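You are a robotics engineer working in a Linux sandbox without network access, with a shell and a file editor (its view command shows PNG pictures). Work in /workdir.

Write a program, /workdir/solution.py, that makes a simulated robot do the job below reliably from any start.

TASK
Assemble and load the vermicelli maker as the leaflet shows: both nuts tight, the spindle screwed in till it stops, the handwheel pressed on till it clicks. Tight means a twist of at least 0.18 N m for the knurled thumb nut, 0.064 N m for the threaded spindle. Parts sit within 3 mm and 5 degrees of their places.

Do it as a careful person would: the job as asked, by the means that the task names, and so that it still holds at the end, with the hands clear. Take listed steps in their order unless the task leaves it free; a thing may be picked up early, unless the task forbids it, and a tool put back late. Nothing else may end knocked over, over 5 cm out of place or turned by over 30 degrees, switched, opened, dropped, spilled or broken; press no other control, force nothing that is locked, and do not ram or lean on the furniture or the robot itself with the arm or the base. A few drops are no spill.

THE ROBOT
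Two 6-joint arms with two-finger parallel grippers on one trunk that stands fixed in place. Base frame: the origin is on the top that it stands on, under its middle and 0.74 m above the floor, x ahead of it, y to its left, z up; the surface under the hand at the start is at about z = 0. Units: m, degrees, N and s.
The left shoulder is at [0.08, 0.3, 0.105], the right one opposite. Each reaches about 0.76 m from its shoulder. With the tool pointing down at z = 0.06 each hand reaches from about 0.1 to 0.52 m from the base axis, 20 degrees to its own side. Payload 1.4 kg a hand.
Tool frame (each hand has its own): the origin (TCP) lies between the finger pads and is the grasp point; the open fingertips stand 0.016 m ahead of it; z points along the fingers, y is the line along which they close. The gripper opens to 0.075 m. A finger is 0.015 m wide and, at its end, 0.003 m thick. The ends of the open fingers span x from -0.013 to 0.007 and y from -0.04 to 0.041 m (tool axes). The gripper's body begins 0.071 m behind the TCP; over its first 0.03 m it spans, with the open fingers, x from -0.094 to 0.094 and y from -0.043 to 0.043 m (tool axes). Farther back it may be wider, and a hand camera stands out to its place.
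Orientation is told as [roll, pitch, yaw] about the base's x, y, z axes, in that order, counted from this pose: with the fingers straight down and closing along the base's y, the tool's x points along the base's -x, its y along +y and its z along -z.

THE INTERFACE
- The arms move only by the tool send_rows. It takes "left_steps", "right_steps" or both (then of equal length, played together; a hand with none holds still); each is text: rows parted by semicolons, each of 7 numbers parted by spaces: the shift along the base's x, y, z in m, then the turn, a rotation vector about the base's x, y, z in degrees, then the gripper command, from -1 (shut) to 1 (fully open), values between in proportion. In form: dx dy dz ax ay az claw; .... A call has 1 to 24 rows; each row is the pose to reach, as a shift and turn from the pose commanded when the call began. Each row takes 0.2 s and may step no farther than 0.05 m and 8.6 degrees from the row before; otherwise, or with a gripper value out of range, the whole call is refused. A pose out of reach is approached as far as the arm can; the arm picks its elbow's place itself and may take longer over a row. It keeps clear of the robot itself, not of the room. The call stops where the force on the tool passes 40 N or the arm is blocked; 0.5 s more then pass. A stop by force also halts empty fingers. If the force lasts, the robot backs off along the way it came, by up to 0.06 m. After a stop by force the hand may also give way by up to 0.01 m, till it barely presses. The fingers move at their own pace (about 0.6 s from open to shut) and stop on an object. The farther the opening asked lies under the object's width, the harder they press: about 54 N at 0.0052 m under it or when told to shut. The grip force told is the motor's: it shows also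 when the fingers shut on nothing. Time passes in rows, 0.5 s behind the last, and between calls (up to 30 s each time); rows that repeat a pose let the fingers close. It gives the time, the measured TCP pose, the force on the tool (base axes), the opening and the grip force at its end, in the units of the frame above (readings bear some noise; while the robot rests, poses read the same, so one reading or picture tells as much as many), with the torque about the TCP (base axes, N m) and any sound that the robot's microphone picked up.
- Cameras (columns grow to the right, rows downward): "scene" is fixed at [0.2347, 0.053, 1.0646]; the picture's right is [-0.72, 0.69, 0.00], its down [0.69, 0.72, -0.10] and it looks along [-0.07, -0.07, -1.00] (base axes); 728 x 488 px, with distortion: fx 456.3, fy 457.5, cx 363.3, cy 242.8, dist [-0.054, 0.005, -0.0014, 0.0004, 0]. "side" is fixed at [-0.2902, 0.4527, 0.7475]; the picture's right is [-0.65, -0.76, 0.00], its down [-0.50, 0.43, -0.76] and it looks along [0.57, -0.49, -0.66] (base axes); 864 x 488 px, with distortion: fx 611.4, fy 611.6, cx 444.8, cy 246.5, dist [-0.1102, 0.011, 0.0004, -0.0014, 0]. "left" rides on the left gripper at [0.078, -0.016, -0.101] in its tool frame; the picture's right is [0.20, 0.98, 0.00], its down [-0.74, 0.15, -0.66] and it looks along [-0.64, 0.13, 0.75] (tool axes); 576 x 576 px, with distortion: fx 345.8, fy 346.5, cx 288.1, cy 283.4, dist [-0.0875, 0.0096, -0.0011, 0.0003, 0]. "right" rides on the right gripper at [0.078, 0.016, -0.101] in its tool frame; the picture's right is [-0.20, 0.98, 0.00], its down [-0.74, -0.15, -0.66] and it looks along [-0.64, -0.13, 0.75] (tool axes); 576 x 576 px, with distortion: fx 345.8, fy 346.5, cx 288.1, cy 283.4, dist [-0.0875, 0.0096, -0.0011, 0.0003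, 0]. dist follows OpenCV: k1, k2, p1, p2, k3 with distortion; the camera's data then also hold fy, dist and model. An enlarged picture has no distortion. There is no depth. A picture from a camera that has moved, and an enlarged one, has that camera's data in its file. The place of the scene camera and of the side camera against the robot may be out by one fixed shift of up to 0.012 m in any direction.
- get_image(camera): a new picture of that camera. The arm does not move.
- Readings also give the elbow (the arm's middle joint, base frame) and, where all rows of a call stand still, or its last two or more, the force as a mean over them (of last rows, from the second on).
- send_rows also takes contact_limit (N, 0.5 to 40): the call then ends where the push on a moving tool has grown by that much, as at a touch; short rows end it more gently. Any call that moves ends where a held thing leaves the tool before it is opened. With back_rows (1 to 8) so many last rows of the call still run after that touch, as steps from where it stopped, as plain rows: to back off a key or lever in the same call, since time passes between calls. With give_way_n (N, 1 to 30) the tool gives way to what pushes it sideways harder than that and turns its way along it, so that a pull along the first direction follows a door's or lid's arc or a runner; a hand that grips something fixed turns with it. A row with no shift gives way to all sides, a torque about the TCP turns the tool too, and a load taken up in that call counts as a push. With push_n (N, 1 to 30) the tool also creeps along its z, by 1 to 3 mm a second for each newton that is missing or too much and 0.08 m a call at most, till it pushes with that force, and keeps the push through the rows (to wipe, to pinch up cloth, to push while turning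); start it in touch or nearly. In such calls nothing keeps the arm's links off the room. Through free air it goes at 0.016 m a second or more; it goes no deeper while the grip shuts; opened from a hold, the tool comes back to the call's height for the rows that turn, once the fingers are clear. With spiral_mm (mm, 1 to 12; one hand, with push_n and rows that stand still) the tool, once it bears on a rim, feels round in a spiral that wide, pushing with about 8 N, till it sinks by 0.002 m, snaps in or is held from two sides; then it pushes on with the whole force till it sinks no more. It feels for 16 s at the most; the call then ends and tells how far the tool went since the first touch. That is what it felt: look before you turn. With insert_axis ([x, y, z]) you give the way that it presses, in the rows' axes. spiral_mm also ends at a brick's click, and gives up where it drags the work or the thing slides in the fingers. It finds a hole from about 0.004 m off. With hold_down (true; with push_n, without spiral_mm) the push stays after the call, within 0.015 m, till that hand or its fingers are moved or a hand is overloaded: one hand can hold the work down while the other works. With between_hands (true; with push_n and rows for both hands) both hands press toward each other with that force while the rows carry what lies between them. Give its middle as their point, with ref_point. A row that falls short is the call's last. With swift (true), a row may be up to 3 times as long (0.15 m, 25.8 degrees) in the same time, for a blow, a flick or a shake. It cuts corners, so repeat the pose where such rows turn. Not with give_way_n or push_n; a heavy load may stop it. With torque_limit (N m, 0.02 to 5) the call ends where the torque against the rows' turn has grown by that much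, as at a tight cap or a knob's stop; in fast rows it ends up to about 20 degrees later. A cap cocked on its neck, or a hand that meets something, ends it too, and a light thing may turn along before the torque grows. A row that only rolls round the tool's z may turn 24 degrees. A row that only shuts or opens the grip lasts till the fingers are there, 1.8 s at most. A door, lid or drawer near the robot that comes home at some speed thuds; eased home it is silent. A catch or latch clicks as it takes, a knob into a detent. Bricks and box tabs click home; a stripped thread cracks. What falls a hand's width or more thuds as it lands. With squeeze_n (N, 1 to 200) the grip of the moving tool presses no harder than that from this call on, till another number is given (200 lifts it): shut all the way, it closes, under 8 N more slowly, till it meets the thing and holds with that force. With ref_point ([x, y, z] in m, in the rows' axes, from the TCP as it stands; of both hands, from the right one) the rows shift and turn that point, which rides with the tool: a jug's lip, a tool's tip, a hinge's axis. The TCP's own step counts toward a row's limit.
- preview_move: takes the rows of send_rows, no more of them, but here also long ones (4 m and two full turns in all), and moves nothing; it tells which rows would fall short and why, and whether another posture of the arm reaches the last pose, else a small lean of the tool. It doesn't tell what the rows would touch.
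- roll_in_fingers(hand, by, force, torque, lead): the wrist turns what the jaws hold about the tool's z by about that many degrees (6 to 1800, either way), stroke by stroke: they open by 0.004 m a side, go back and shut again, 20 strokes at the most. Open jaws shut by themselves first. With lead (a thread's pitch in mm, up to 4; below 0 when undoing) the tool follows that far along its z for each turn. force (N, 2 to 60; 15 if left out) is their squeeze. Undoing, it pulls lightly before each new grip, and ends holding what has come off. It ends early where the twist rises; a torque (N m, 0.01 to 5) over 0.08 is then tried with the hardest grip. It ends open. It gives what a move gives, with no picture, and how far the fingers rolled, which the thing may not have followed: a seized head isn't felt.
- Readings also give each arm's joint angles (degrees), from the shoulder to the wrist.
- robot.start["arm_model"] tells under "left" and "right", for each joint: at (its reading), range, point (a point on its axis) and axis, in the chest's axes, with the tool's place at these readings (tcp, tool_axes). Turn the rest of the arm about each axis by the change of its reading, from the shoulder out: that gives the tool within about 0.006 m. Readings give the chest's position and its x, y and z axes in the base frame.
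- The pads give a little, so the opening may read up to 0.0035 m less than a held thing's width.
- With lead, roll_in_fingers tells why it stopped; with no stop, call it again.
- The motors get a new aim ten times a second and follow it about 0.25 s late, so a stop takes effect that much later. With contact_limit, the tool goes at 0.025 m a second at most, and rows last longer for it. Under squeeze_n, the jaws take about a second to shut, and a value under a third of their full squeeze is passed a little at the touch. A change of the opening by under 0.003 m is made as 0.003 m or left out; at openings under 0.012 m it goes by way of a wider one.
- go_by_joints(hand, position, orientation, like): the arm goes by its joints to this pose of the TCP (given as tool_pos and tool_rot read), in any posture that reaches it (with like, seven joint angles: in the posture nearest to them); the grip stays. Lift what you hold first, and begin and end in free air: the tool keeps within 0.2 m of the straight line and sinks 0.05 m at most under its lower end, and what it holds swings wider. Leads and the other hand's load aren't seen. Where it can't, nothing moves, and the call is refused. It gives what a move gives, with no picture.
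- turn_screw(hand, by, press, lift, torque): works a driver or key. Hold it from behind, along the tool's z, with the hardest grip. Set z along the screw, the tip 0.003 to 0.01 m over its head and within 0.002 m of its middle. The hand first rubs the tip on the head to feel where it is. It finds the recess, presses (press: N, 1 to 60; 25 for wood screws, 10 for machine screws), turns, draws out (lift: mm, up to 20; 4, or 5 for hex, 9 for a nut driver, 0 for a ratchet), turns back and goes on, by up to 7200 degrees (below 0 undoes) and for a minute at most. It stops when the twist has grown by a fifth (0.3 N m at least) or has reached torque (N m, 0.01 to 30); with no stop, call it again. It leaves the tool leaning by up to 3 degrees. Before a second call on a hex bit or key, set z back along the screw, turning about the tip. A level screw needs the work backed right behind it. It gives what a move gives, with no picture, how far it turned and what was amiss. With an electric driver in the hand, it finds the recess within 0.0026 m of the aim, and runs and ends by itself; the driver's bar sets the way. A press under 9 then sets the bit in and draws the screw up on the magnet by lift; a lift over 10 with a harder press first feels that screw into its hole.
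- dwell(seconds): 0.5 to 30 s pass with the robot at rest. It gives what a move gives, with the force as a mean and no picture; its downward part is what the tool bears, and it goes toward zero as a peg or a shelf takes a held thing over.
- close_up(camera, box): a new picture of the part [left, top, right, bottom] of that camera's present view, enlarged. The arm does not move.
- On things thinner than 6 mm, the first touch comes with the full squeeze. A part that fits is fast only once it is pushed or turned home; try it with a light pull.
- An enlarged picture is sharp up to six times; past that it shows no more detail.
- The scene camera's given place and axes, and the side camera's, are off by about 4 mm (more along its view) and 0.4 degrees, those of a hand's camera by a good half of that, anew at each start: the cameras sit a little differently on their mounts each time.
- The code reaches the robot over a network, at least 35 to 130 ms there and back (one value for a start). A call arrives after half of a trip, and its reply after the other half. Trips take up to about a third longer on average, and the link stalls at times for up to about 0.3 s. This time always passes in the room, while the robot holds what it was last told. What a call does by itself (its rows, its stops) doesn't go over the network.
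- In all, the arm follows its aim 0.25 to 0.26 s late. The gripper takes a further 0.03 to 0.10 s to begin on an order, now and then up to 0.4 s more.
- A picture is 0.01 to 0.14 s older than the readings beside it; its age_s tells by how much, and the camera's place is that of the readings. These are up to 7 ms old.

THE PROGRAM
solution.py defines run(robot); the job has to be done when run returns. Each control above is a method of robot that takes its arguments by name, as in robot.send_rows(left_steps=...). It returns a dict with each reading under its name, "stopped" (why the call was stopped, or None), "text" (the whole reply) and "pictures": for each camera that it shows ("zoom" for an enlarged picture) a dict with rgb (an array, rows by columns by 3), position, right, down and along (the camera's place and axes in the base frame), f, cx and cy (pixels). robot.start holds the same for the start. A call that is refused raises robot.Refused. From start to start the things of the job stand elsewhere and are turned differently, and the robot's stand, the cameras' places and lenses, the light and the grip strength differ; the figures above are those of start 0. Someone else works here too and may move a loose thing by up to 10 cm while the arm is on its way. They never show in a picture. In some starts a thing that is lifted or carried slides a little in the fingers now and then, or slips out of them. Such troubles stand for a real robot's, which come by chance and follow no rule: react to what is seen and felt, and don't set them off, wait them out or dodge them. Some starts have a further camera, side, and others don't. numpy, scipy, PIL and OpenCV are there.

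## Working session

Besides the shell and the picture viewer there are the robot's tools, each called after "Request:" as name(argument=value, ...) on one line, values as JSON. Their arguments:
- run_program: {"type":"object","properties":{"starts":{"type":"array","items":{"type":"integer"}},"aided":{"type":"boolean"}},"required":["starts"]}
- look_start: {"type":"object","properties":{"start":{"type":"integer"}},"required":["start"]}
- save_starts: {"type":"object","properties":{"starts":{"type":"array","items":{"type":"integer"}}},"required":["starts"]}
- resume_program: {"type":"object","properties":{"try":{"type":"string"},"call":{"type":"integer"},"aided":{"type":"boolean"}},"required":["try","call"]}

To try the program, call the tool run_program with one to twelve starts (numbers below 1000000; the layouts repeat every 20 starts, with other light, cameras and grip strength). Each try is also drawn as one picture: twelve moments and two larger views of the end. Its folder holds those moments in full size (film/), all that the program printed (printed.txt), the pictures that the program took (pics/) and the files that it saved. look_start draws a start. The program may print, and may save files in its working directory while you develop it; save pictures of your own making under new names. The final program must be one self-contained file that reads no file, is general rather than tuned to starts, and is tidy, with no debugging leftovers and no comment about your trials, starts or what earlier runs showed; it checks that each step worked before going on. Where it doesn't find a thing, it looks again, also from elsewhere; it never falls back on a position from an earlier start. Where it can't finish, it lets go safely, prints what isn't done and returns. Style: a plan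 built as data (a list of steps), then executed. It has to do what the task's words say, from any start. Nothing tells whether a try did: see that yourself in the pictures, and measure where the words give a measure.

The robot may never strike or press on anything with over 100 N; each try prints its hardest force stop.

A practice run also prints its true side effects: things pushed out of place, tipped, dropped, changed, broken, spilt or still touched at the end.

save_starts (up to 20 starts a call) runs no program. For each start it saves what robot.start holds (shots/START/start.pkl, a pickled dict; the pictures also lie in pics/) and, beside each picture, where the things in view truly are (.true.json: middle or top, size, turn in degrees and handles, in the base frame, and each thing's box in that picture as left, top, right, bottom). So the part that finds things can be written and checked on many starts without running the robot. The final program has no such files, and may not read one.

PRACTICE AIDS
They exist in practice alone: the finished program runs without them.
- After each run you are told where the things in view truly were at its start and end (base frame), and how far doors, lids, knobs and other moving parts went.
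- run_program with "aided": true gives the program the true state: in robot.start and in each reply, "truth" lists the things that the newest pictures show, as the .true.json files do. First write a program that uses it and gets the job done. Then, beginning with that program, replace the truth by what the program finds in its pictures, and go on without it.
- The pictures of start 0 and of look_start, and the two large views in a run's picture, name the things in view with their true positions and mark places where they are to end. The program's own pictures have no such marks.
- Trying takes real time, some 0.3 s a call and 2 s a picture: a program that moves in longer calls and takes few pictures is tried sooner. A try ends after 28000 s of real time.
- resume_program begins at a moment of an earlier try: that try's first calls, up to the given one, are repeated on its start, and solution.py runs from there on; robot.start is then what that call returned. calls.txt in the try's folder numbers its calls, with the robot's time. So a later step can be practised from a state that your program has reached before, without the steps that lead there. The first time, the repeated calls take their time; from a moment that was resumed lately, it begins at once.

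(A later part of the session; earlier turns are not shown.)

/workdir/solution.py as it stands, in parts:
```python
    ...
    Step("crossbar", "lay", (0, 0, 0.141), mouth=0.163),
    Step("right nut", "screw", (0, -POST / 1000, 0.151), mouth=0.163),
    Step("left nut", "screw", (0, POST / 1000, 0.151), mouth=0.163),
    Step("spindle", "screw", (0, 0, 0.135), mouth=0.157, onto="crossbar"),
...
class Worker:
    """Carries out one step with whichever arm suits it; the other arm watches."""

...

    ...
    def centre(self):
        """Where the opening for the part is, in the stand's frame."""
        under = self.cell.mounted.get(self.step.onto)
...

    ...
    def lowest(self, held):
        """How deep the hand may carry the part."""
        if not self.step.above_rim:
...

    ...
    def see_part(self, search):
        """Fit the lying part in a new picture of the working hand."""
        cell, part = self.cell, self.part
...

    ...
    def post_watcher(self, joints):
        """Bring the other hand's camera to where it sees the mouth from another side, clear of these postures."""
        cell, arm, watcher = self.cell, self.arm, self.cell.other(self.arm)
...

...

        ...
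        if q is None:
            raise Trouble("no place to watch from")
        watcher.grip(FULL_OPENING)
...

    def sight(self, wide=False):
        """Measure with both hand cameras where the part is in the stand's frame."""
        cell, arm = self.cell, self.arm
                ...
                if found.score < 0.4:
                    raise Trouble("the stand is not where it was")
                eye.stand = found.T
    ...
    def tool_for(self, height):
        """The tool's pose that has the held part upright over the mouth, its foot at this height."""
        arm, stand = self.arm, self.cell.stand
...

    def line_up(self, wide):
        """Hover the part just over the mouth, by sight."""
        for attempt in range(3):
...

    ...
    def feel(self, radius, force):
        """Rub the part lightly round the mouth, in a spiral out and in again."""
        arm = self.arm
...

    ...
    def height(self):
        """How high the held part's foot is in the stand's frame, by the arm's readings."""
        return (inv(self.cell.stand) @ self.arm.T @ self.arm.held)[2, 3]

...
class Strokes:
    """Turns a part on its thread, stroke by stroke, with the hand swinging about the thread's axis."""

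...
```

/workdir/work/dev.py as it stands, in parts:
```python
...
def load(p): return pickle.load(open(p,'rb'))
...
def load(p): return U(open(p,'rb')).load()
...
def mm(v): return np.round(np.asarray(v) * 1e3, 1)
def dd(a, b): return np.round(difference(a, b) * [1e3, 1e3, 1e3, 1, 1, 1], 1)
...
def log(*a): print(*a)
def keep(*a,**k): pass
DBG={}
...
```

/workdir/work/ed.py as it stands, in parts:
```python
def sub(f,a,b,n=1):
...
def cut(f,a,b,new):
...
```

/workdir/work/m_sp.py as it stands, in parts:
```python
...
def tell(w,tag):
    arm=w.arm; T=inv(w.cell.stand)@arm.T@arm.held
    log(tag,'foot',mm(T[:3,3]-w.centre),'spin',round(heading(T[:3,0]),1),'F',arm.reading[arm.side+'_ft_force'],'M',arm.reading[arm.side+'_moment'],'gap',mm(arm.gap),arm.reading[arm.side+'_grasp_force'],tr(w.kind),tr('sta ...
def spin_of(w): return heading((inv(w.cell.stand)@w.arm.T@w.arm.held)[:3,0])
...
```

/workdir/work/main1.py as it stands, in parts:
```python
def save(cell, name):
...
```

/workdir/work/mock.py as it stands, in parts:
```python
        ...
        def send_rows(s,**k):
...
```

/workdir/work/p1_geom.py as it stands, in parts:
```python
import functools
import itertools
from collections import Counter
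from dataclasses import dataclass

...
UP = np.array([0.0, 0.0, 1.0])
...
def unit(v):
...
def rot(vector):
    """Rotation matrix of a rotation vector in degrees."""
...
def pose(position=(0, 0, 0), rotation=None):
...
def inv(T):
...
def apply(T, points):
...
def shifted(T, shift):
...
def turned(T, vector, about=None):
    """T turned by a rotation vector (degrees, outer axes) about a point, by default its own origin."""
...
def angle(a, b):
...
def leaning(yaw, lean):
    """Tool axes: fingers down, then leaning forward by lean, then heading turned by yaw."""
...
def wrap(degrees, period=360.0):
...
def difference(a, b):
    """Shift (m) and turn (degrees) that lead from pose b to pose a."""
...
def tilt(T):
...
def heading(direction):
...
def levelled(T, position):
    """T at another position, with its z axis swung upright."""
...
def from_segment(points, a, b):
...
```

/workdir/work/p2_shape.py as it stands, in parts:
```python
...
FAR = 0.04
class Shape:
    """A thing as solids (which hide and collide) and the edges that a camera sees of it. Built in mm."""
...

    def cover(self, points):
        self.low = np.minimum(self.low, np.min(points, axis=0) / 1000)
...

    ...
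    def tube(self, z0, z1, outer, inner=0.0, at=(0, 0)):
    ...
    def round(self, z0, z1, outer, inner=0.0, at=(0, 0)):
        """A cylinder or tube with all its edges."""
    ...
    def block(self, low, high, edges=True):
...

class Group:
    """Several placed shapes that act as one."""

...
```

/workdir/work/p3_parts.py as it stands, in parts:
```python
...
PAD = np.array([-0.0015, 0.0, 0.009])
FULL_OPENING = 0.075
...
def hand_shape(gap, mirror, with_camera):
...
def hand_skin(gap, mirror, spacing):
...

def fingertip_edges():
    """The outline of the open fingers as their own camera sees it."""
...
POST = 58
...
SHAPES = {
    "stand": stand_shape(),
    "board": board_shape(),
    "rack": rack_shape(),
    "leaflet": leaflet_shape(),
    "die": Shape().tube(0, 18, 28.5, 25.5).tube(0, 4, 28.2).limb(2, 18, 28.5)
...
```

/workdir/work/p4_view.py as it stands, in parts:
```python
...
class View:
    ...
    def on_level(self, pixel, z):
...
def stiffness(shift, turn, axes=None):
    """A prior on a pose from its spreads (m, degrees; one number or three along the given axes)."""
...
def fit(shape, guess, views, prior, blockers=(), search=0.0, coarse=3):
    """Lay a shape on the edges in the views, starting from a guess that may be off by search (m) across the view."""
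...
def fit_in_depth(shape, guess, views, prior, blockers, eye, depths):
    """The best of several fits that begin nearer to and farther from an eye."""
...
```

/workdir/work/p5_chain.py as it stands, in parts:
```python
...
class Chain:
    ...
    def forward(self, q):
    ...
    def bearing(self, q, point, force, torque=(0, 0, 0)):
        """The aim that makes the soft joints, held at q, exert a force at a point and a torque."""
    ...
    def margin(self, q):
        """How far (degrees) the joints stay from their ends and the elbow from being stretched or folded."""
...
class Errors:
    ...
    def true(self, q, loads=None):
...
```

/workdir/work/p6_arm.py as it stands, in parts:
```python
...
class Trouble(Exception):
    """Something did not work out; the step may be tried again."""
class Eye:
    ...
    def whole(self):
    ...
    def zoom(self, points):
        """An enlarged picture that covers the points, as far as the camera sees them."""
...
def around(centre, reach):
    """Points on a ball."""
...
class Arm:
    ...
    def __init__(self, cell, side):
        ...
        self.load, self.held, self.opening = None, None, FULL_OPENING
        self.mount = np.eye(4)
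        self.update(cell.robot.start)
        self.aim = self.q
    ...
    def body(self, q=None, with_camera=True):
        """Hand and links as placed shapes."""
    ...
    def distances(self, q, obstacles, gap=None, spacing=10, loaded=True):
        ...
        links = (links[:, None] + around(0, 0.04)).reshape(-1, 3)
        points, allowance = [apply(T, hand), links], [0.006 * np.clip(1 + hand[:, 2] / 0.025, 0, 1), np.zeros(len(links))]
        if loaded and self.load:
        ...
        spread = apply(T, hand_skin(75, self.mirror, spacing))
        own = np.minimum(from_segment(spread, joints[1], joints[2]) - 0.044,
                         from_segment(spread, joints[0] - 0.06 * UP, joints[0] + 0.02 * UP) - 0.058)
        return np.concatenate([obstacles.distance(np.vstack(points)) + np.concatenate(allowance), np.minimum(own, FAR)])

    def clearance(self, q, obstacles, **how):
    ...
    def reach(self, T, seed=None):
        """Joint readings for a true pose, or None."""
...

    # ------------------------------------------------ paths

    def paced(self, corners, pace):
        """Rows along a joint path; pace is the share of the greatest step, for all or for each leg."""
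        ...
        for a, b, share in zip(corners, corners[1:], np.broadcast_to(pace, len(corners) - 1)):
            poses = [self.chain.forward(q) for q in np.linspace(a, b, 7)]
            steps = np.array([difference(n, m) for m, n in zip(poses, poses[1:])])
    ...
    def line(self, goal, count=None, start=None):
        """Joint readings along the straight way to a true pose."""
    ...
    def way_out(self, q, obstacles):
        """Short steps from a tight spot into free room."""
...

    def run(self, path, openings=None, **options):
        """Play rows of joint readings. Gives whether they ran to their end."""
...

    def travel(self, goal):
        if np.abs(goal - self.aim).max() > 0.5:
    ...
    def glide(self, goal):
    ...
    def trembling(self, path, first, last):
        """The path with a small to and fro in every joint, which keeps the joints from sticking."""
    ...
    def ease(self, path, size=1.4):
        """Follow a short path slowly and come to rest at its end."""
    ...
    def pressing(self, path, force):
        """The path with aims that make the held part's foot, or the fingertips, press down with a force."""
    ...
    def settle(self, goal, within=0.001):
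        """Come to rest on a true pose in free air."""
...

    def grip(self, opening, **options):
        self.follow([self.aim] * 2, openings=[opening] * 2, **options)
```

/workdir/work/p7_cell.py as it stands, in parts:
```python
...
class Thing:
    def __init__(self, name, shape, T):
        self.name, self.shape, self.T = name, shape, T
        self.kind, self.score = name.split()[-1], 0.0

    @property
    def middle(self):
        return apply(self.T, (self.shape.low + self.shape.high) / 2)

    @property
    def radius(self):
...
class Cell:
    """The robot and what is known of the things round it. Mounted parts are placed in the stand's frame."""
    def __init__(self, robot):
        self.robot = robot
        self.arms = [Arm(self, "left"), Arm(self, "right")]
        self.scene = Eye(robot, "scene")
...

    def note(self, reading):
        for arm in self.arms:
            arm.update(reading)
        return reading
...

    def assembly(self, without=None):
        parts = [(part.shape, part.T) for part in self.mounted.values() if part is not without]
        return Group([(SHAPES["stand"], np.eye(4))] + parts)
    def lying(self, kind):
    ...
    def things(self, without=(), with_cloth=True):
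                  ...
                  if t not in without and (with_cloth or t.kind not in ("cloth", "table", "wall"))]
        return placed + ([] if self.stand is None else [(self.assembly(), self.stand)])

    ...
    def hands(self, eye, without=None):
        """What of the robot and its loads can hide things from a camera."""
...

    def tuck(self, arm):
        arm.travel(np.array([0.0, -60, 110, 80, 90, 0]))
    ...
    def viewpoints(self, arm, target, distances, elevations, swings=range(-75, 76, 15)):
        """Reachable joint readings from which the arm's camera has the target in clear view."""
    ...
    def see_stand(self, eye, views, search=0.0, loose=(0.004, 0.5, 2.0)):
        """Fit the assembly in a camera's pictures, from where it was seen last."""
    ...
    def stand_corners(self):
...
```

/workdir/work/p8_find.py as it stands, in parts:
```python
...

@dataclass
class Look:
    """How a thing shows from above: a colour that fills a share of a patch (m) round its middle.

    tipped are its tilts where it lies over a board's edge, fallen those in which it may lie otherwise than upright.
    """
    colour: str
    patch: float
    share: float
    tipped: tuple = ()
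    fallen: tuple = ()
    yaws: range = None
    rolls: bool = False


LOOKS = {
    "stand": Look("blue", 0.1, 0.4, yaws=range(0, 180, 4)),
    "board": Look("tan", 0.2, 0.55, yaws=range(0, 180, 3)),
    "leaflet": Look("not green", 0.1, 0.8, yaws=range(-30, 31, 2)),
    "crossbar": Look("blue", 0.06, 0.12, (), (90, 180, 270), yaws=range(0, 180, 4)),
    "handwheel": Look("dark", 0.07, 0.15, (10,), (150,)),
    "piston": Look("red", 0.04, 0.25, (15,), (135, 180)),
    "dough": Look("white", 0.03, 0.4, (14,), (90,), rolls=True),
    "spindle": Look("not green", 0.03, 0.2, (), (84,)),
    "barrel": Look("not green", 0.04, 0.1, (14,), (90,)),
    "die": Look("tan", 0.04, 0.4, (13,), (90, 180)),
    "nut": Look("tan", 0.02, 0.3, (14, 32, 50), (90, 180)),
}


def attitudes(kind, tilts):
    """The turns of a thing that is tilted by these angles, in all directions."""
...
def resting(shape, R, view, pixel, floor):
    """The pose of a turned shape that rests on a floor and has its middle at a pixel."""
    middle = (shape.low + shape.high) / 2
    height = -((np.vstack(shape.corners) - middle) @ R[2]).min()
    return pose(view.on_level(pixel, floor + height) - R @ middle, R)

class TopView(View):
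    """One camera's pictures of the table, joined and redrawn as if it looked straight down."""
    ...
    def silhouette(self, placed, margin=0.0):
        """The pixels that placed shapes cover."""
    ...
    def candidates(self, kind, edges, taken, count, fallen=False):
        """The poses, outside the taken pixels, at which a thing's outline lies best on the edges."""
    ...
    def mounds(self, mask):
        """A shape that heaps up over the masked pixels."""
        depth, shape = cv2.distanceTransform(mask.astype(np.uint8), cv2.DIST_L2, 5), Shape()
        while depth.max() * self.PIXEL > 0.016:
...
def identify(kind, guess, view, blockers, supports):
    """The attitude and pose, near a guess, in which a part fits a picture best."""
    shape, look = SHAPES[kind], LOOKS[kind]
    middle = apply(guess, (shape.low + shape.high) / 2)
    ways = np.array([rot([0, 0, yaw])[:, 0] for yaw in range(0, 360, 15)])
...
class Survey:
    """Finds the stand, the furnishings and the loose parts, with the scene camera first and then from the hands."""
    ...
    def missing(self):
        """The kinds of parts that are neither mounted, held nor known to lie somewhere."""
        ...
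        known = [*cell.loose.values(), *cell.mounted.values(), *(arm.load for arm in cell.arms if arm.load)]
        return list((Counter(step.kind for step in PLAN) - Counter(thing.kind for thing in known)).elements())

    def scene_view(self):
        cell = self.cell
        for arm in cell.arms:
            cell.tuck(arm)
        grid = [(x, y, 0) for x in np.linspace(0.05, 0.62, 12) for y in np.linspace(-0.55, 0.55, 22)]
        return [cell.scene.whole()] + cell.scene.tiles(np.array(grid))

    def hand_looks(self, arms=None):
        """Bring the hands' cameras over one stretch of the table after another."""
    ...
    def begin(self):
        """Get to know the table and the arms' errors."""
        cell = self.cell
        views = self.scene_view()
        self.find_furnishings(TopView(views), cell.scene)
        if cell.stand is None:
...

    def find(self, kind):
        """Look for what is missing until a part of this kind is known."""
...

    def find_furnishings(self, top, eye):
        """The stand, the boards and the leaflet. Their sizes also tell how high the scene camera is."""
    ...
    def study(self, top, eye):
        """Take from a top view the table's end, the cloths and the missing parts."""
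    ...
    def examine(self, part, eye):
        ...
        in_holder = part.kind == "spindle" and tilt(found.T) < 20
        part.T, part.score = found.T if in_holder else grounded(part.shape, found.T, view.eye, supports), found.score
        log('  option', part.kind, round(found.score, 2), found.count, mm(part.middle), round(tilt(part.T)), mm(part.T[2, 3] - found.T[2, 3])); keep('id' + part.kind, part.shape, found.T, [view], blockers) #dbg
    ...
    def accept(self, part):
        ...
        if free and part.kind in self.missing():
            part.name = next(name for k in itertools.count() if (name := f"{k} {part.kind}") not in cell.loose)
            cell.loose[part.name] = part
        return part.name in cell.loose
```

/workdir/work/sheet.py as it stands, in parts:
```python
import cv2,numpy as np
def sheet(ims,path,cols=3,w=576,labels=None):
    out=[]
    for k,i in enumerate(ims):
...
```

```bash
cd /workdir/runs; ls; grep -hE "stroke 1[4-9]|stroke 2|gripped|twist|strokes" 021*/log.txt | cut -c1-190 | head -30; echo; grep -hE "stroke|gripped|limit|TROUB|Trouble|robot" 022*/log.txt | cut -c1-200 | tail -22
```

```text
002_start0
003_start0
004_start6
005_start13
005_start2
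005_start6
006_start13
007_start13
008_start0
009_start6
010_start6
011_start6
012_start6
013_start6
014_start6
015_start6
016_start6
017_start6
018_start6
019_start6
020_start6
021_start6
022_start6
023_start21
023_start22
023_start23
023_start28
023_start29
023_start30
023_start33
023_start35
023_start36
023_start39
[263 503s] strokes 116.72480632679813 -13.27519367320187 29.999999999999996
[288 558s] stroke 2 z 157.3 foot [ 0.9  0.7 -6.5] spin -12.8 F [0.4, -1.5, 0.3] M [-0.09, 0.11, 0.03] gap 26.6 12.2 [([0.21, -0.113, 0.165], -29.0)] [([0.21, -0.055, 0.082], -90.0)]
[316 631s] stroke 14 z 151.9 foot [  1.9  -0.2 -11.4] spin -12.8 F [0.3, -2.2, -0.4] M [-0.13, 0.0, 0.02] gap 27.4 12.5 [([0.21, -0.113, 0.16], -141.0)] [([0.21, -0.055, 0.082], -90.0)]
[318 637s] stroke 15 z 151.4 foot [  0.9  -0.2 -11.9] spin -12.9 F [1.1, -2.3, -0.3] M [-0.06, 0.02, 0.05] gap 26.6 11.1 [([0.21, -0.113, 0.159], 92.0)] [([0.21, -0.055, 0.082], -90.0)]
[320 643s] stroke 16 z 151.0 foot [ -2.2   0.4 -13.4] spin -12.0 F [1.1, -1.8, 0.2] M [-0.05, 0.08, 0.12] gap 27.4 11.3 [([0.21, -0.113, 0.159], -21.0)] [([0.21, -0.055, 0.082], -90.0)]
[322 650s] stroke 17 z 151.0 foot [  1.3  -0.2 -11.8] spin -12.3 F [2.0, -2.0, 0.3] M [-0.04, 0.14, 0.13] gap 27.4 10.3 [([0.21, -0.113, 0.159], -21.0)] [([0.21, -0.055, 0.082], -90.0)]
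[327 656s] gripped foot [  0.8  -1.3 -11.2] spin 51.4 F [-0.4, 0.6, 0.6] M [0.06, 0.11, -0.1] gap 25.5 50.8 [([0.21, -0.113, 0.159], -21.0)] [([0.21, -0.055, 0.082], -90.0)]
[328 658s] twist 0.1 foot [  0.6  -1.6 -11.3] spin 50.1 F [-0.7, 0.8, 0.6] M [0.08, 0.03, -0.1] gap 25.5 51.1 [([0.21, -0.113, 0.159], -20.0)] [([0.21, -0.055, 0.082], -90.0)]
[330 661s] twist 0.2 foot [  0.7  -1.8 -11.3] spin 49.5 F [-2.1, -1.0, -0.4] M [0.0, -0.16, -0.02] gap 25.5 51.4 [([0.21, -0.113, 0.159], -20.0)] [([0.21, -0.055, 0.082], -90.0)]
[332 664s] twist 0.3 foot [  0.9  -2.  -11.3] spin 49.1 F [-2.0, 0.5, -0.7] M [-0.07, -0.34, 0.06] gap 25.1 50.9 [([0.21, -0.113, 0.159], -20.0)] [([0.21, -0.055, 0.082], -90.0)]
[334 666s] twist 0.3 foot [  0.9  -2.  -11.4] spin 48.9 F [-1.4, 0.4, 0.8] M [-0.1, -0.4, 0.03] gap 25.1 51.4 [([0.21, -0.113, 0.159], -20.0)] [([0.21, -0.055, 0.082], -90.0)]
[336 669s] twist 0 foot [  0.2  -1.4 -11.3] spin 49.1 F [-1.3, -0.9, 0.1] M [-0.05, -0.18, 0.0] gap 25.1 51.1 [([0.21, -0.113, 0.159], -20.0)] [([0.21, -0.055, 0.082], -90.0)]
[338 672s] twist -0.1 foot [ -0.3  -1.2 -11.3] spin 49.3 F [0.6, -0.3, -0.1] M [0.04, -0.04, -0.02] gap 25.1 51.1 [([0.21, -0.113, 0.159], -20.0)] [([0.21, -0.055, 0.082], -90.0)]
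[340 674s] twist -0.2 foot [ -0.6  -1.1 -11.2] spin 49.6 F [-0.2, -0.1, -1.0] M [0.1, -0.05, -0.08] gap 25.1 50.5 [([0.21, -0.113, 0.159], -20.0)] [([0.21, -0.055, 0.082], -90.0)]
[342 677s] twist 0 foot [ -0.2  -1.4 -11.2] spin 49.5 F [1.0, 0.2, 0.5] M [0.09, 0.02, -0.02] gap 25.1 50.9 [([0.21, -0.113, 0.159], -20.0)] [([0.21, -0.055, 0.082], -90.0)]
[344 680s] twist 0.3 foot [  0.5  -1.9 -11.4] spin 49.1 F [1.0, 0.1, 0.2] M [0.05, 0.12, 0.2] gap 25.1 51.0 [([0.21, -0.113, 0.159], -20.0)] [([0.21, -0.055, 0.082], -90.0)]
[346 682s] twist 0.4 foot [  0.9  -2.2 -11.3] spin 48.5 F [-1.1, 1.2, 0.2] M [-0.1, -0.26, 0.15] gap 25.1 50.8 [([0.21, -0.113, 0.159], -21.0)] [([0.21, -0.055, 0.082], -90.0)]
[348 685s] twist 0.5 foot [  1.   -2.2 -11.3] spin 48.0 F [-1.3, 1.5, 0.3] M [-0.28, -0.39, 0.22] gap 25.1 50.7 [([0.21, -0.113, 0.159], -21.0)] [([0.21, -0.055, 0.082], -90.0)]
[350 687s] twist 0.6 foot [  1.   -2.2 -11.3] spin 47.5 F [-2.1, 1.1, 0.2] M [-0.25, -0.44, 0.25] gap 25.1 50.7 [([0.21, -0.113, 0.159], -21.0)] [([0.21, -0.055, 0.082], -90.0)]
[352 690s] twist 0.8 foot [  1.1  -2.2 -11.3] spin 45.9 F [-2.2, 1.2, 0.0] M [-0.25, -0.49, 0.33] gap 25.1 51.2 [([0.21, -0.113, 0.159], -22.0)] [([0.21, -0.055, 0.082], -90.0)]
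[354 693s] twist 1.0 foot [  1.1  -2.1 -11.4] spin 43.7 F [-1.5, 1.9, 0.7] M [-0.35, -0.4, 0.36] gap 25.1 51.3 [([0.21, -0.113, 0.159], -24.0)] [([0.21, -0.055, 0.082], -90.0)]
[356 695s] twist 1.3 foot [  1.1  -1.9 -11.2] spin 40.5 F [-3.1, 1.5, -0.5] M [-0.34, -0.42, 0.45] gap 25.5 51.1 [([0.21, -0.113, 0.159], -27.0)] [([0.21, -0.055, 0.082], -90.0)]
[358 698s] twist 0 foot [  0.3  -1.7 -11.3] spin 40.9 F [-0.2, 0.2, 0.0] M [-0.22, -0.18, 0.03] gap 25.5 50.9 [([0.21, -0.113, 0.159], -27.0)] [([0.21, -0.055, 0.082], -90.0)]

[307 590s] stroke 8 z 141.1 foot [  2.1   0.4 -13.1] spin 4.2 F [-0.1, -2.1, 0.3] M [-0.03, 0.03, 0.07] gap 25.5 5.2 [([0.21, -0.056, 0.189], 137.0)] [([0.21, -0.055, 0.082], -90.0)]
[309 595s] stroke 9 z 141.1 foot [  2.    0.5 -13.2] spin 4.1 F [0.9, -2.9, 0.3] M [0.15, 0.06, 0.08] gap 25.5 9.6 [([0.21, -0.056, 0.188], 31.0)] [([0.21, -0.055, 0.082], -90.0)]
[311 600s] stroke 10 z 140.1 foot [  2.4   0.5 -13.9] spin 4.2 F [-0.1, -2.8, -0.1] M [0.02, -0.01, 0.06] gap 25.5 5.7 [([0.21, -0.056, 0.188], -74.0)] [([0.21, -0.055, 0.082], -90.0)]
[313 604s] stroke 11 z 140.1 foot [  1.8   0.6 -14.1] spin 4.3 F [0.3, -2.2, -1.0] M [0.0, 0.02, 0.08] gap 25.5 10.7 [([0.21, -0.056, 0.187], -178.0)] [([0.21, -0.055, 0.082], -90.0)]
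[315 609s] stroke 12 z 139.1 foot [  2.8   0.4 -15.8] spin 4.3 F [-0.4, -3.3, -0.4] M [-0.04, 0.03, 0.08] gap 25.5 5.2 [([0.21, -0.056, 0.187], 78.0)] [([0.21, -0.055, 0.082], -90.0)]
[317 613s] stroke 13 z 139.1 foot [  2.1   0.5 -15.2] spin 4.3 F [0.6, -2.8, -0.2] M [-0.04, 0.05, 0.02] gap 25.5 8.5 [([0.21, -0.056, 0.187], -27.0)] [([0.21, -0.055, 0.082], -90.0)]
[321 618s] stroke 14 z 139.1 foot [  2.2   0.4 -15.1] spin 4.0 F [1.0, -3.5, -0.3] M [0.05, 0.06, 0.03] gap 25.5 5.3 [([0.21, -0.056, 0.186], -132.0)] [([0.21, -0.055, 0.082], -90.0)]
[323 623s] stroke 15 z 138.1 foot [  3.4  -0.4 -17. ] spin 3.8 F [1.3, -0.7, -0.7] M [0.05, -0.06, -0.02] gap 25.5 5.1 [([0.21, -0.056, 0.186], 123.0)] [([0.21, -0.055, 0.082], -90.0)]
[325 628s] stroke 16 z 138.1 foot [  3.5   0.3 -15.2] spin 4.1 F [1.6, -0.5, -0.6] M [-0.01, 0.03, 0.08] gap 25.5 9.1 [([0.21, -0.056, 0.185], 17.0)] [([0.21, -0.055, 0.082], -90.0)]
[327 633s] stroke 17 z 137.1 foot [  2.5   0.2 -17.6] spin 3.8 F [1.5, -1.0, 0.4] M [0.0, 0.01, 0.0] gap 25.5 6.4 [([0.21, -0.056, 0.185], -88.0)] [([0.21, -0.055, 0.082], -90.0)]
[329 638s] stroke 18 z 137.1 foot [  2.8   0.3 -17.3] spin 4.3 F [0.3, -1.1, 0.4] M [-0.04, 0.02, 0.02] gap 25.5 9.8 [([0.21, -0.056, 0.184], 168.0)] [([0.21, -0.055, 0.082], -90.0)]
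[331 642s] stroke 19 z 136.1 foot [  2.3   0.7 -17.9] spin 4.3 F [1.2, -2.2, 0.0] M [-0.04, 0.03, 0.06] gap 25.5 5.1 [([0.211, -0.056, 0.184], 64.0)] [([0.21, -0.055, 0.082], -90.0)]
[335 647s] stroke 20 z 136.1 foot [  3.7   0.9 -17.8] spin 4.4 F [0.2, -0.6, 0.1] M [-0.02, 0.03, 0.08] gap 25.5 4.9 [([0.21, -0.056, 0.183], -3.0)] [([0.21, -0.055, 0.082], -90.0)]
[337 652s] stroke 21 z 135.1 foot [  3.9   0.7 -17.9] spin 4.0 F [2.1, -2.6, 0.1] M [0.07, 0.04, 0.11] gap 25.5 5.3 [([0.21, -0.056, 0.183], -3.0)] [([0.21, -0.055, 0.082], -90.0)]
[340 658s] gripped foot [  0.7   2.3 -19.8] spin 98.8 F [-1.0, 0.2, 0.5] M [-0.03, -0.07, 0.02] gap 24.7 50.9 [([0.211, -0.056, 0.183], -3.0)] [([0.21, -0.055, 0.082], -90.0)]
[341 659s]   robot: stopped in row 4 (right hand): the torque grew by the amount asked; the commanded pose is now the measured one
[342 659s] limit 0.06 False foot [ -0.3   2.9 -19.7] spin 98.8 F [0.5, 0.3, 0.8] M [-0.04, -0.04, 0.0] gap 24.7 51.7 [([0.211, -0.056, 0.183], -3.0)] [([0.21, -0.055, 0.082], -90.0)]
[345 669s] limit 0.1 True foot [  0.1   2.7 -19.8] spin 79.7 F [2.5, -0.7, 2.3] M [0.09, 0.04, 0.55] gap 24.7 51.6 [([0.21, -0.056, 0.183], -3.0)] [([0.21, -0.055, 0.082], -90.0)]
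[348 677s] limit 0.15 True foot [  0.8   2.  -19.6] spin 61.4 F [2.5, 0.1, 1.4] M [0.01, 0.02, 0.67] gap 24.7 50.9 [([0.21, -0.056, 0.183], -3.0)] [([0.21, -0.055, 0.082], -90.0)]
    try: f(robot)
    raise Trouble(f"the {self.kind} is not where it was")
<run_path>.Trouble: the handwheel is not where it was
```

```bash
cd /workdir/runs; sed -n '/STEP barrel/,/STEP dough/p' 015*/log.txt | cut -c1-150; grep -h "robot:" */log.txt | sed 's/^\[[^]]*\]//' | sed 's/[0-9.-]\+/N/g' | sort | uniq -c | sort -rn | cut -c1-300 | head -20
```

```text
[83] STEP barrel
[83]   hold left 10 0.0 17.8 17.6
[83]   hold left 15 0.0 17.8 18.0
[83]   hold left 20 0.0 17.5 18.2
[83]   hold left 25 0.0 17.1 18.2
[87]   see barrel 0.82 263 [-1.   2.5 -0.4  0.7  0.6  0. ] z 7.6 tilt 0.9
[89]   see barrel 0.83 325 [ 0.6 -0.7  0.6 -0.2 -0.3 -0. ] z 8.3 tilt 0.6
[92]   at grip [ 1.  -0.9  0.5  0.3 -0.2 -0. ]
[94]   gap 49.4 51.4 [ 1.  -0.6  0.5  0.3 -0.2  0.1]
[96]   load barrel 0.83 300 [ 1.5 -0.1  0.1  0.3  0.2 -0.1] gap 49.4
[102]   wide right 0.77 397 [ 0.2 -0.5  0.1  0.3 -0.  -0.4]
[103]   near right 0.81 433 [-0.1  0.  -0.1 -0.1  0.1  0.2]
[104]   wide left 0.77 265 [-0.6 -0.9 -0.5  0.   0.1 -0.5]
[105]   near left 0.78 313 [ 0.3  0.1  0.2 -0.  -0.1  0. ]
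[105]   part 0.89 273 [ 0.   0.4  0.5 -0.1 -0.1  0. ] at [-0.4  2.1 14.8] tilt 0.2
[109]   near right 0.78 384 [-0.4  0.1  0.1 -0.   0.   0. ]
[110]   near left 0.81 299 [ 1.4  0.2  0.1 -0.1  0.   0.1]
[110]   part 0.89 296 [ 0.  -0.  -0.3  0.1  0.  -0. ] at [-1.6 -0.8  3.7] tilt 0.2
[112]   near right 0.8 395 [ 0.4  0.2  0.  -0.   0.  -0. ]
[113]   near left 0.79 316 [-0.3  0.1  0.2  0.1 -0.1  0. ]
[113]   part 0.89 289 [-0.   0.   0.1 -0.1  0.   0. ] at [0.4 1.3 4.9] tilt 0.2
[115]   lowered [-0.1 -1.7  3.6 -0.5 -0.3  0.1] [0.8, 0.6, -3.2]
[117]   felt [-0.3  1.3 -5.8  0.8  0.3  0.1] [0.7, 0.3, -2.5]
[118]   near right 0.66 363 [-0.4 -0.2  0.3  0.   0.  -0.2]
[119]   near left 0.66 289 [-0.  -0.2 -0.2 -0.1 -0.  -0. ]
[119]   part 0.81 280 [ 0.1 -0.5 -0.1 -0.5 -0.   0. ] at [-0.5  1.7 -6.7] tilt 0.4
[120]   lowered [-0.8  1.   0.1  0.3  0.1  0.2] [-0.4, 1.7, -1.8]
[121]   near right 0.67 349 [-0.2 -0.2 -0.  -0.   0.  -0.1]
[122]   near left 0.67 302 [-0.8 -0.1  0.1  0.1  0.1 -0.1]
[122]   part 0.82 294 [-0.  -0.1 -0.  -0.1  0.   0. ] at [ -0.2   1.4 -14. ] tilt 0.1
[126]   near right 0.69 534 [-0.   0.1 -0.1 -0.1  0.1  0. ]
[127]   near left 0.74 490 [ 1.   0.3  0.2 -0.1  0.   0.1]
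[127]   part 0.84 381 [-0.  -0.   0.  -0.1  0.  -0. ] at [ -0.2   1.5 -14. ] tilt 0.1
[127] STEP dough
      3    robot: right hand out of reach, approached as far as the arm can: row N (row N: the arm would meet the robot's body; short by N m and N degrees)
      2    robot: the left tool went since the first touch: [N, N, N]
      1    robot: stopped in row N (right hand): the torque grew by the amount asked; the commanded pose is now the measured one
      1    robot: stopped in row N (left hand): the held thing left the tool; the commanded pose is now the measured one
      1    robot: left hand out of reach, approached as far as the arm can: row N (row N: the arm would meet the robot's body; short by N m and N degrees)
      1    robot: heard: thud
```

```bash
cd /workdir/runs; sed -n '/STEP dough/,/STEP piston/p' 015*/log.txt | grep -v "hold left\|near\|wide" | cut -c1-150; grep -h " gap " 015*/log.txt | cut -c1-100; ls 015*/fits | grep dough | grep jpg | head -20; cd ../work; python3 -c "
from dev import *
fs=sorted(glob.glob('/workdir/runs/015_start6/fits/*dough*.jpg'))
fs=fs[1:7]
sheet([cv2.imread(f)[:,:,::-1] for f in fs],'a.png',3,450,[f.split('/')[-1][:-4] for f in fs])"
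```

```text
[127] STEP dough
[132]   see dough 0.74 258 [1.7 0.8 7.5 0.4 0.2 0. ] z 6.1 tilt 0.7
[134]   see dough 0.6 302 [-0.4 -0.6  1.3  0.1 -0.3 -0. ] z 7.4 tilt 0.8
[138]   at grip [ 0.2 -0.7  0.9  0.1 -0.1 -0. ]
[140]   gap 36.5 3.8 [ 0.3 -0.7  1.   0.  -0.1  0.1]
[142]   load dough 0.34 226 [-1.5 -1.4  2.1  0.1 -1.5 -0. ] gap 36.5
[149]   part 0.38 356 [-0.6 -0.   0.3 -1.4  1.4  0. ] at [-1.8  4.5 11.2] tilt 1.4
[153]   part 0.37 375 [-1.2  0.1  0.3 -0.  -0.2 -0. ] at [-1.7 -0.3  4.5] tilt 0.1
[156]   part 0.37 367 [ 1.5  0.3 -0.4  0.   0.2 -0. ] at [2.4 0.  4.2] tilt 0.3
[160]   lowered [ 0.8 -1.   1.5 -0.3 -0.1  0.1] [0.6, -1.4, -0.7]
[162]   felt [-1.   1.5 -5.9  1.1  0.4  0.1] [-0.1, 1.2, -1.9]
[164]   part 0.41 312 [ 0.3  0.8  0.1 -0.5 -0.8 -0. ] at [-0.2  2.4 -7.7] tilt 0.7
[165]   lowered [ 0.1 -1.1  0.3 -0.1 -0.  -0.1] [0.4, -0.5, -1.7]
[167]   part 0.49 192 [-0.5  0.5  0.2  0.2  0.3 -0. ] at [ -0.4  -0.6 -36.2] tilt 0.3
[172]   part 0.69 94 [ 1.9  0.1  0.1 -0.9  0.2  0. ] at [  1.1   0.1 -67.9] tilt 0.9
[172] STEP piston
[54]   gap 3.4 51.4 [-0.1 -0.3  0.  -0.  -0.  -0.1]
[56]   load die 0.87 200 [-1.6  0.9 -0.4  0.7  0.  -0.1] gap 3.4
[94]   gap 49.4 51.4 [ 1.  -0.6  0.5  0.3 -0.2  0.1]
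[96]   load barrel 0.83 300 [ 1.5 -0.1  0.1  0.3  0.2 -0.1] gap 49.4
[140]   gap 36.5 3.8 [ 0.3 -0.7  1.   0.  -0.1  0.1]
[142]   load dough 0.34 226 [-1.5 -1.4  2.1  0.1 -1.5 -0. ] gap 36.5
[183]   gap 14.8 50.9 [-0.4 -0.2  0.6  0.  -0.1  0.1]
[185]   load piston 0.55 202 [-0.1  0.   0.5 -0.2  0.3  0. ] gap 14.8
[218]   gap 27.7 51.7 [ 0.9  0.3  0.9 -0.1 -0.3 -0.2]
[220]   load crossbar 0.84 187 [ 1.1 -0.   0.4 -0.4 -0.   0.2] gap 27.7
0132_047_seedough_0.jpg
0134_048_seedough_0.jpg
0142_049_loaddough_0.jpg
0149_054_partdough_0.jpg
0149_054_partdough_1.jpg
0153_057_partdough_0.jpg
0153_057_partdough_1.jpg
0156_060_partdough_0.jpg
0156_060_partdough_1.jpg
0164_063_partdough_0.jpg
0164_063_partdough_1.jpg
0167_066_partdough_0.jpg
0167_066_partdough_1.jpg
0172_069_partdough_0.jpg
0172_069_partdough_1.jpg
```

View /workdir/work/a.png

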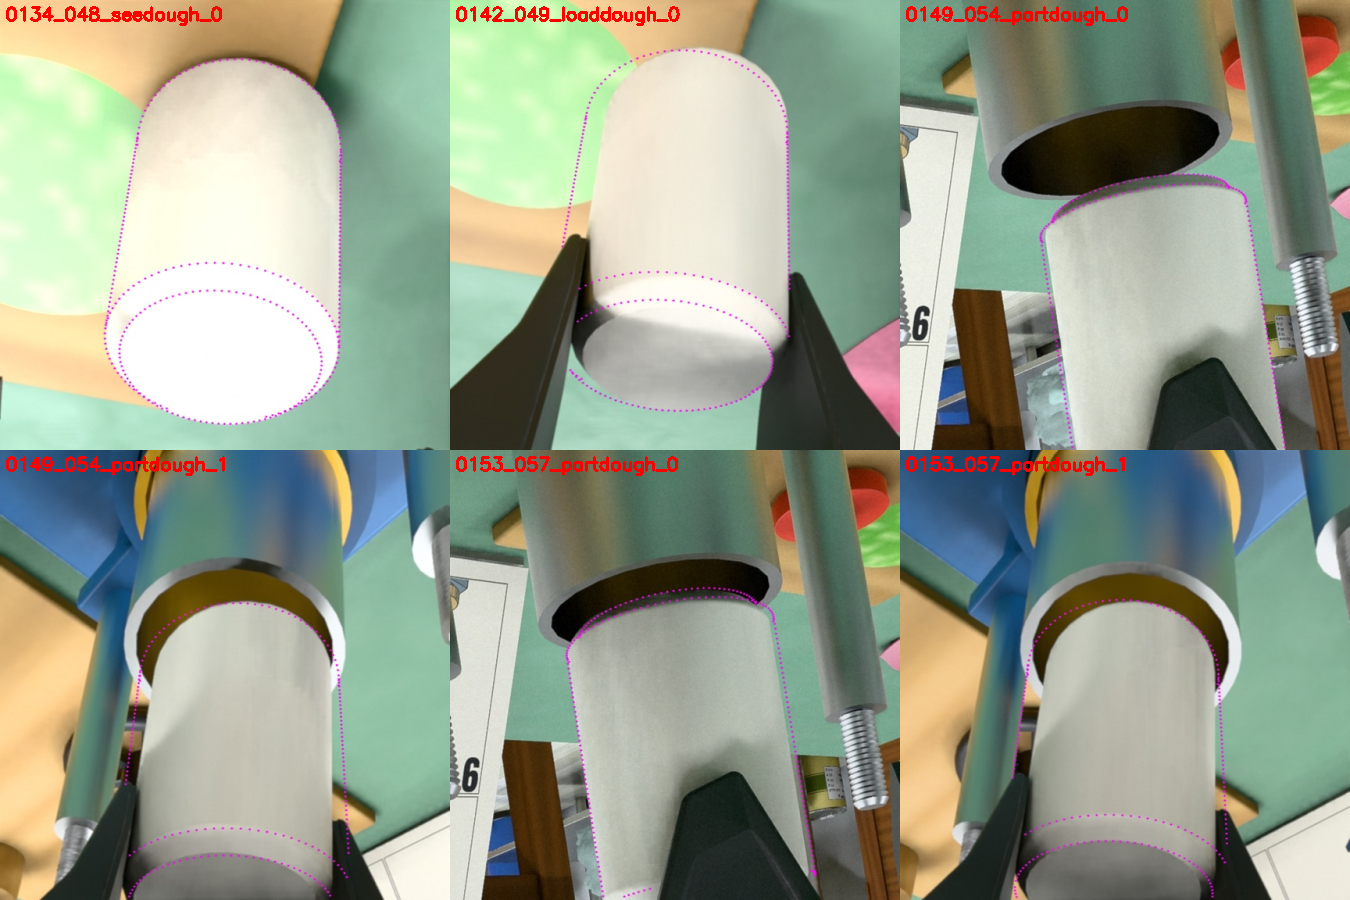

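```bash
cd /workdir/work; cp p9_job.py old_p9.txt; python3 - <<'E'
from ed import *
sub('p2_shape.py','''class Group:''','''class Cloth(Shape):
    """Something that is better avoided but gives way to a touch."""

    def distance(self, points):
        plain = super().distance(points)
        return np.maximum(plain, 0.0075 + 0.1 * plain)


class Squashed:
    """The look of a soft shape that is flattened to a share of its width along a direction."""

    def __init__(self, shape, direction, share):
        self.shape = shape
        self.squash, self.back = (np.eye(3) + (k - 1) * np.outer(direction, direction) for k in (share, 1 / share))

    def edges(self, eye, step):
        return [part @ self.squash for part in self.shape.edges(self.back @ eye, step)]

    def hides(self, points, eye, grow):
        return self.shape.hides(points @ self.back, self.back @ eye, grow)


class Group:''')
sub('p8_find.py','cv2.DIST_L2, 5), Shape()','cv2.DIST_L2, 5), Cloth()')
cut('p3_parts.py','@dataclass\nclass Grip',None,'''@dataclass
class Grip:
    """A way to hold a part: how high over its foot the pads sit, how wide it is there and the usual leans (m, degrees, N)."""
    pads: float
    width: float
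    leans: tuple = ()
    squeeze: float = 200.0
    sideways: tuple = (0.0,)
    spins: tuple = tuple(range(-180, 180, 15))

    def tool(self, spin, lean, sideways=0.0):
        """The tool's pose in the part's frame."""
        R = leaning(spin, lean)
        return pose(self.pads * UP + R[:, 1] * sideways - R @ PAD, R)

    def opening(self, more):
        return min(max(self.width + more, 0.014), FULL_OPENING)


GRIPS = {
    "die": [Grip(0.0155, 0.003, (0, 5, 10), sideways=(-0.027, 0.027)), Grip(0.009, 0.057)],
    "barrel": [Grip(0.052, 0.050, (10, 15, 20, 25)), Grip(0.038, 0.050)],
    "dough": [Grip(0.046, 0.042, (10, 20, 30, 40), squeeze=4.0), Grip(0.033, 0.042, squeeze=4.0)],
    "piston": [Grip(0.0195, 0.015, (10, 15, 20, 25, 30)), Grip(0.005, 0.043)],
    "crossbar": [Grip(0.011, 0.028, (15, 20, 25, 30, 35), spins=(-90, 90))],
    "nut": [Grip(0.0125, 0.028, (10, 15, 20, 25, 30)), Grip(0.0105, 0.028)],
    "spindle": [Grip(0.0738, 0.026, (25, 30, 35, 40))],
    "handwheel": [Grip(0.020, 0.022, (25, 30, 35))],
}
REVERSIBLE = {"barrel", "dough"}
''')
f='p6_arm.py'
sub(f,'''        self.mount = np.eye(4)
''','''        self.mount, self.barred = np.eye(4), []
''')
sub(f,'''        return np.concatenate([obstacles''','''        own -= FAR * any(np.abs(q - barred).max() < 5 for barred in self.barred)
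        return np.concatenate([obstacles''')
sub(f,'''        return np.concatenate([obstacles.distance(np.vstack(points)) + np.concatenate(allowance), np.minimum(own, FAR)])''','''        return np.concatenate([obstacles.distance(np.vstack(points)) + np.concatenate(allowance), own])''')
sub(f,'''        own = np.minimum(from_segment(spread, joints[1], joints[2]) - 0.044,
                         from_segment(spread, joints[0] - 0.06 * UP, joints[0] + 0.02 * UP) - 0.058)''','''        own = np.minimum(from_segment(spread, joints[1], joints[2]) - 0.044,
                         from_segment(spread, joints[0] - 0.06 * UP, joints[0] + 0.02 * UP) - 0.058).clip(None, FAR)''')
cut(f,'    def run(self, path','    def travel(','''    def play(self, path, openings, options):
        origin = self.chain.forward(self.aim)
        rows = [[*difference(self.chain.forward(q), origin), 2 * opening / FULL_OPENING - 1] for q, opening in zip(path, openings)]
        text = ";".join(" ".join(f"{value:.5f}" for value in row) for row in rows)
        try:
            reply = self.cell.note(self.cell.robot.send_rows(**{self.side + "_steps": text}, **options))
        except self.cell.robot.Refused as refusal:
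            raise Trouble(f"the robot refused a move: {refusal}")
        self.aim, self.opening = path[-1], openings[-1]
        if reply["stopped"] or "out of reach" in reply["text"]:
            row = re.search(r"row (\\d+)", reply["text"])
            if "left the tool" in reply["text"]:
                self.load = None
            elif row:
                self.barred.append(path[min(int(row[1]), len(path)) - 1])
            self.aim = self.q
            raise Trouble(f"the {self.side} arm was stopped: {reply['stopped'] or 'out of reach'}")

    def follow(self, path, openings=None, **options):
        """Play rows of joint readings."""
        if not options.get("swift"):
            path = self.paced([self.aim, *path], 1.08)
        openings = [self.opening] * len(path) if openings is None else openings
        for first in range(0, len(path), 24):
            self.play(path[first:first + 24], openings[first:first + 24], options)

''')
sub(f,'''            poses = [self.chain.forward(q) for q in np.linspace(a, b, 7)]''','''            poses = [self.chain.forward(q) for q in np.linspace(a, b, 7)]''')
sub(f,'''    def grip(self, opening, **options):''','''    def back_off(self):
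        """Relax and leave a tight spot."""
        self.follow(self.paced([self.aim] + self.way_out(self.q, self.cell.obstacles(self)), 0.3))

    def grip(self, opening, **options):''')
sub('p1_geom.py','import itertools\n','import itertools\nimport re\n')
f='p7_cell.py'
sub(f,'''        self.kind, self.score = name.split()[-1], 0.0''','''        self.kind, self.score, self.eye = name.split()[-1], 0.0, None''')
sub(f,'''        self.robot = robot
        self.arms''','''        self.robot, self.clicks = robot, 0
        self.arms''')
sub(f,'''    def note(self, reading):
''','''    def note(self, reading):
        self.clicks += "click" in reading["text"]
''')
sub(f,'''    def tuck(self, arm):''','''    def add_loose(self, part):
        part.name = next(name for k in itertools.count() if (name := f"{k} {part.kind}") not in self.loose)
        self.loose[part.name] = part

    def free_spots(self, arm):
        """Level places with room round them, within an arm's easy reach; the best first."""
        everything, supports, spots = self.obstacles(arm, with_arm=False), self.supports(), []
        disk = np.array([r * rot([0, 0, yaw])[:, 0] for yaw in range(0, 360, 30) for r in (0.02, 0.04)])
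        for x, y in itertools.product(np.arange(0.18, 0.5, 0.02), np.arange(-0.2, 0.21, 0.02)):
            at = np.array([x, arm.chain.base[1] + y, 0.03])
            floors = at[2] - supports.distance(at + disk)
            if np.ptp(floors) < 0.001 and everything.distance(at + disk).min() > 0.018:
                room = np.mean(everything.distance(at + 2.5 * disk) > 0.018)
                spots.append((room - 2 * abs(np.linalg.norm((at - arm.chain.base)[:2]) - 0.3), np.append(at[:2], floors[0])))
        best = []
        for _, spot in sorted(spots, key=lambda s: -s[0]):
            if all(np.linalg.norm(spot - other) > 0.07 for other in best):
                best.append(spot)
        return best[:4]

    def tuck(self, arm):''')
f='p8_find.py'
sub(f,'''        return list((Counter(step.kind for step in PLAN) - Counter(thing.kind for thing in known)).elements())''','''        needed = {step.part: step.kind for step in PLAN}.values()
        return list((Counter(needed) - Counter(thing.kind for thing in known)).elements())''')
sub(f,'''        views = self.scene_view()
        self.find_furnishings''','''        for arm in cell.arms:
            arm.glide(turned(shifted(arm.T, 0.07 * UP), [0, -20, 0]))
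        views = self.scene_view()
        self.find_furnishings''')
cut(f,'    def find(self, kind)','    def find_furnishings','''    def look_over(self):
        """Look for all that is missing with the scene camera."""
        self.study(TopView(self.scene_view()), self.cell.scene)

    def search(self, kind):
        """Look from the hands until a part of this kind is known."""
        for eye in self.hand_looks():
            self.study(TopView([eye.whole()]), eye)
            if self.cell.lying(kind):
                break

    def review(self):
        """Forget the loose parts that the scene camera shows to have gone. Gives whether there were any."""
        cell, count = self.cell, len(self.cell.loose)
        for part in [part for part in cell.loose.values() if part.eye is cell.scene]:
            hidden = cell.hands(cell.scene) + cell.things(without=[part], with_cloth=False)
            if Group(hidden).hides(around(part.middle, part.radius) + part.radius * UP, cell.scene.T[:3, 3], 0.01).mean() > 0.25:
                continue
            view = cell.scene.zoom(around(part.middle, part.radius + 0.015))
            found = fit(part.shape, part.T, [view], stiffness(0.004, 3.0), hidden, 0.008)
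            log('  review', part.name, round(found.score, 2), round(part.score, 2), found.count, dd(found.T, part.T)) #dbg
            if found.count > 30 and found.score < 0.7 * part.score:
                del cell.loose[part.name]
        return len(cell.loose) < count

    def find_stand(self):
        """Find the stand anew, wherever it may have been moved to."""
        cell = self.cell
        top = TopView(self.scene_view())
        robot = top.silhouette(cell.hands(cell.scene), 0.01)
        guesses = [turned(T, [0, 0, 180 * (T[:3, 0] @ cell.stand[:3, 0] < 0)])
                   for T in top.candidates("stand", top.edges(top.rgb, robot), robot, 2)]
        prior = stiffness((0.01, 0.01, 0.001), (0.1, 0.1, 3))
        found = max((fit(cell.assembly(), T, [top], prior, cell.hands(cell.scene)) for T in [cell.stand, *guesses]), key=lambda f: f.score)
        log('  stand', round(found.score, 2), dd(found.T, cell.stand)) #dbg
        if found.score > 0.45:
            cell.stand = found.T

''')
sub(f,'''        part.T, part.score = found.T if in_holder''','''        part.eye = eye
        part.T, part.score = found.T if in_holder''')
sub(f,'''            part.name = next(name for k in itertools.count() if (name := f"{k} {part.kind}") not in cell.loose)
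            cell.loose[part.name] = part
''','''            cell.add_loose(part)
''')
E
cat > p9_job.py <<'E'


# ---------------------------------------------------------------- the plan

@dataclass
class Step:
    """One thing to do. Heights are those of the part's foot, in the stand's frame (m, N, N m).

    The part begins to enter at mouth and ends at place; onto names the part that has the opening for it.
    With above_rim the fingers can't follow it in, and it drops the last bit.
    """
    action: str
    part: str
    mouth: float
    place: float
    side: float = 0.0
    onto: str = None
    above_rim: bool = False
    pitch: float = 0.0
    twist: float = 0.0
    force: float = 0.0

    @property
    def kind(self):
        return self.part.split()[-1]


PLAN = [
    Step("lay", "die", 0.056, 0.050, above_rim=True),
    Step("lay", "barrel", 0.068, 0.054, onto="die"),
    Step("lay", "dough", 0.122, 0.054, onto="barrel", above_rim=True),
    Step("lay", "piston", 0.122, 0.112, onto="barrel"),
    Step("lay", "crossbar", 0.163, 0.141),
    Step("lay", "right nut", 0.163, 0.1587, side=-POST / 1000),
    Step("screw", "right nut", 0.1587, 0.151, side=-POST / 1000, pitch=0.00125, twist=0.18),
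    Step("lay", "left nut", 0.163, 0.1587, side=POST / 1000),
    Step("screw", "left nut", 0.1587, 0.151, side=POST / 1000, pitch=0.00125, twist=0.18),
    Step("lay", "spindle", 0.157, 0.146, onto="crossbar"),
    Step("screw", "spindle", 0.146, 0.1363, onto="crossbar", pitch=0.00175, twist=0.064),
    Step("press", "handwheel", 0.2303, 0.2163, onto="spindle", force=38.0),
]


# ---------------------------------------------------------------- choosing how to hold a part

HOVER = 0.005
ENOUGH_ROOM = 0.005
WIDE, NARROW = 0.022, 0.008


@dataclass
class Hold:
    """A way to take a part that lies at T; tool is in the part's frame, worth is mostly the room round the hand (m)."""
    worth: float
    arm: Arm
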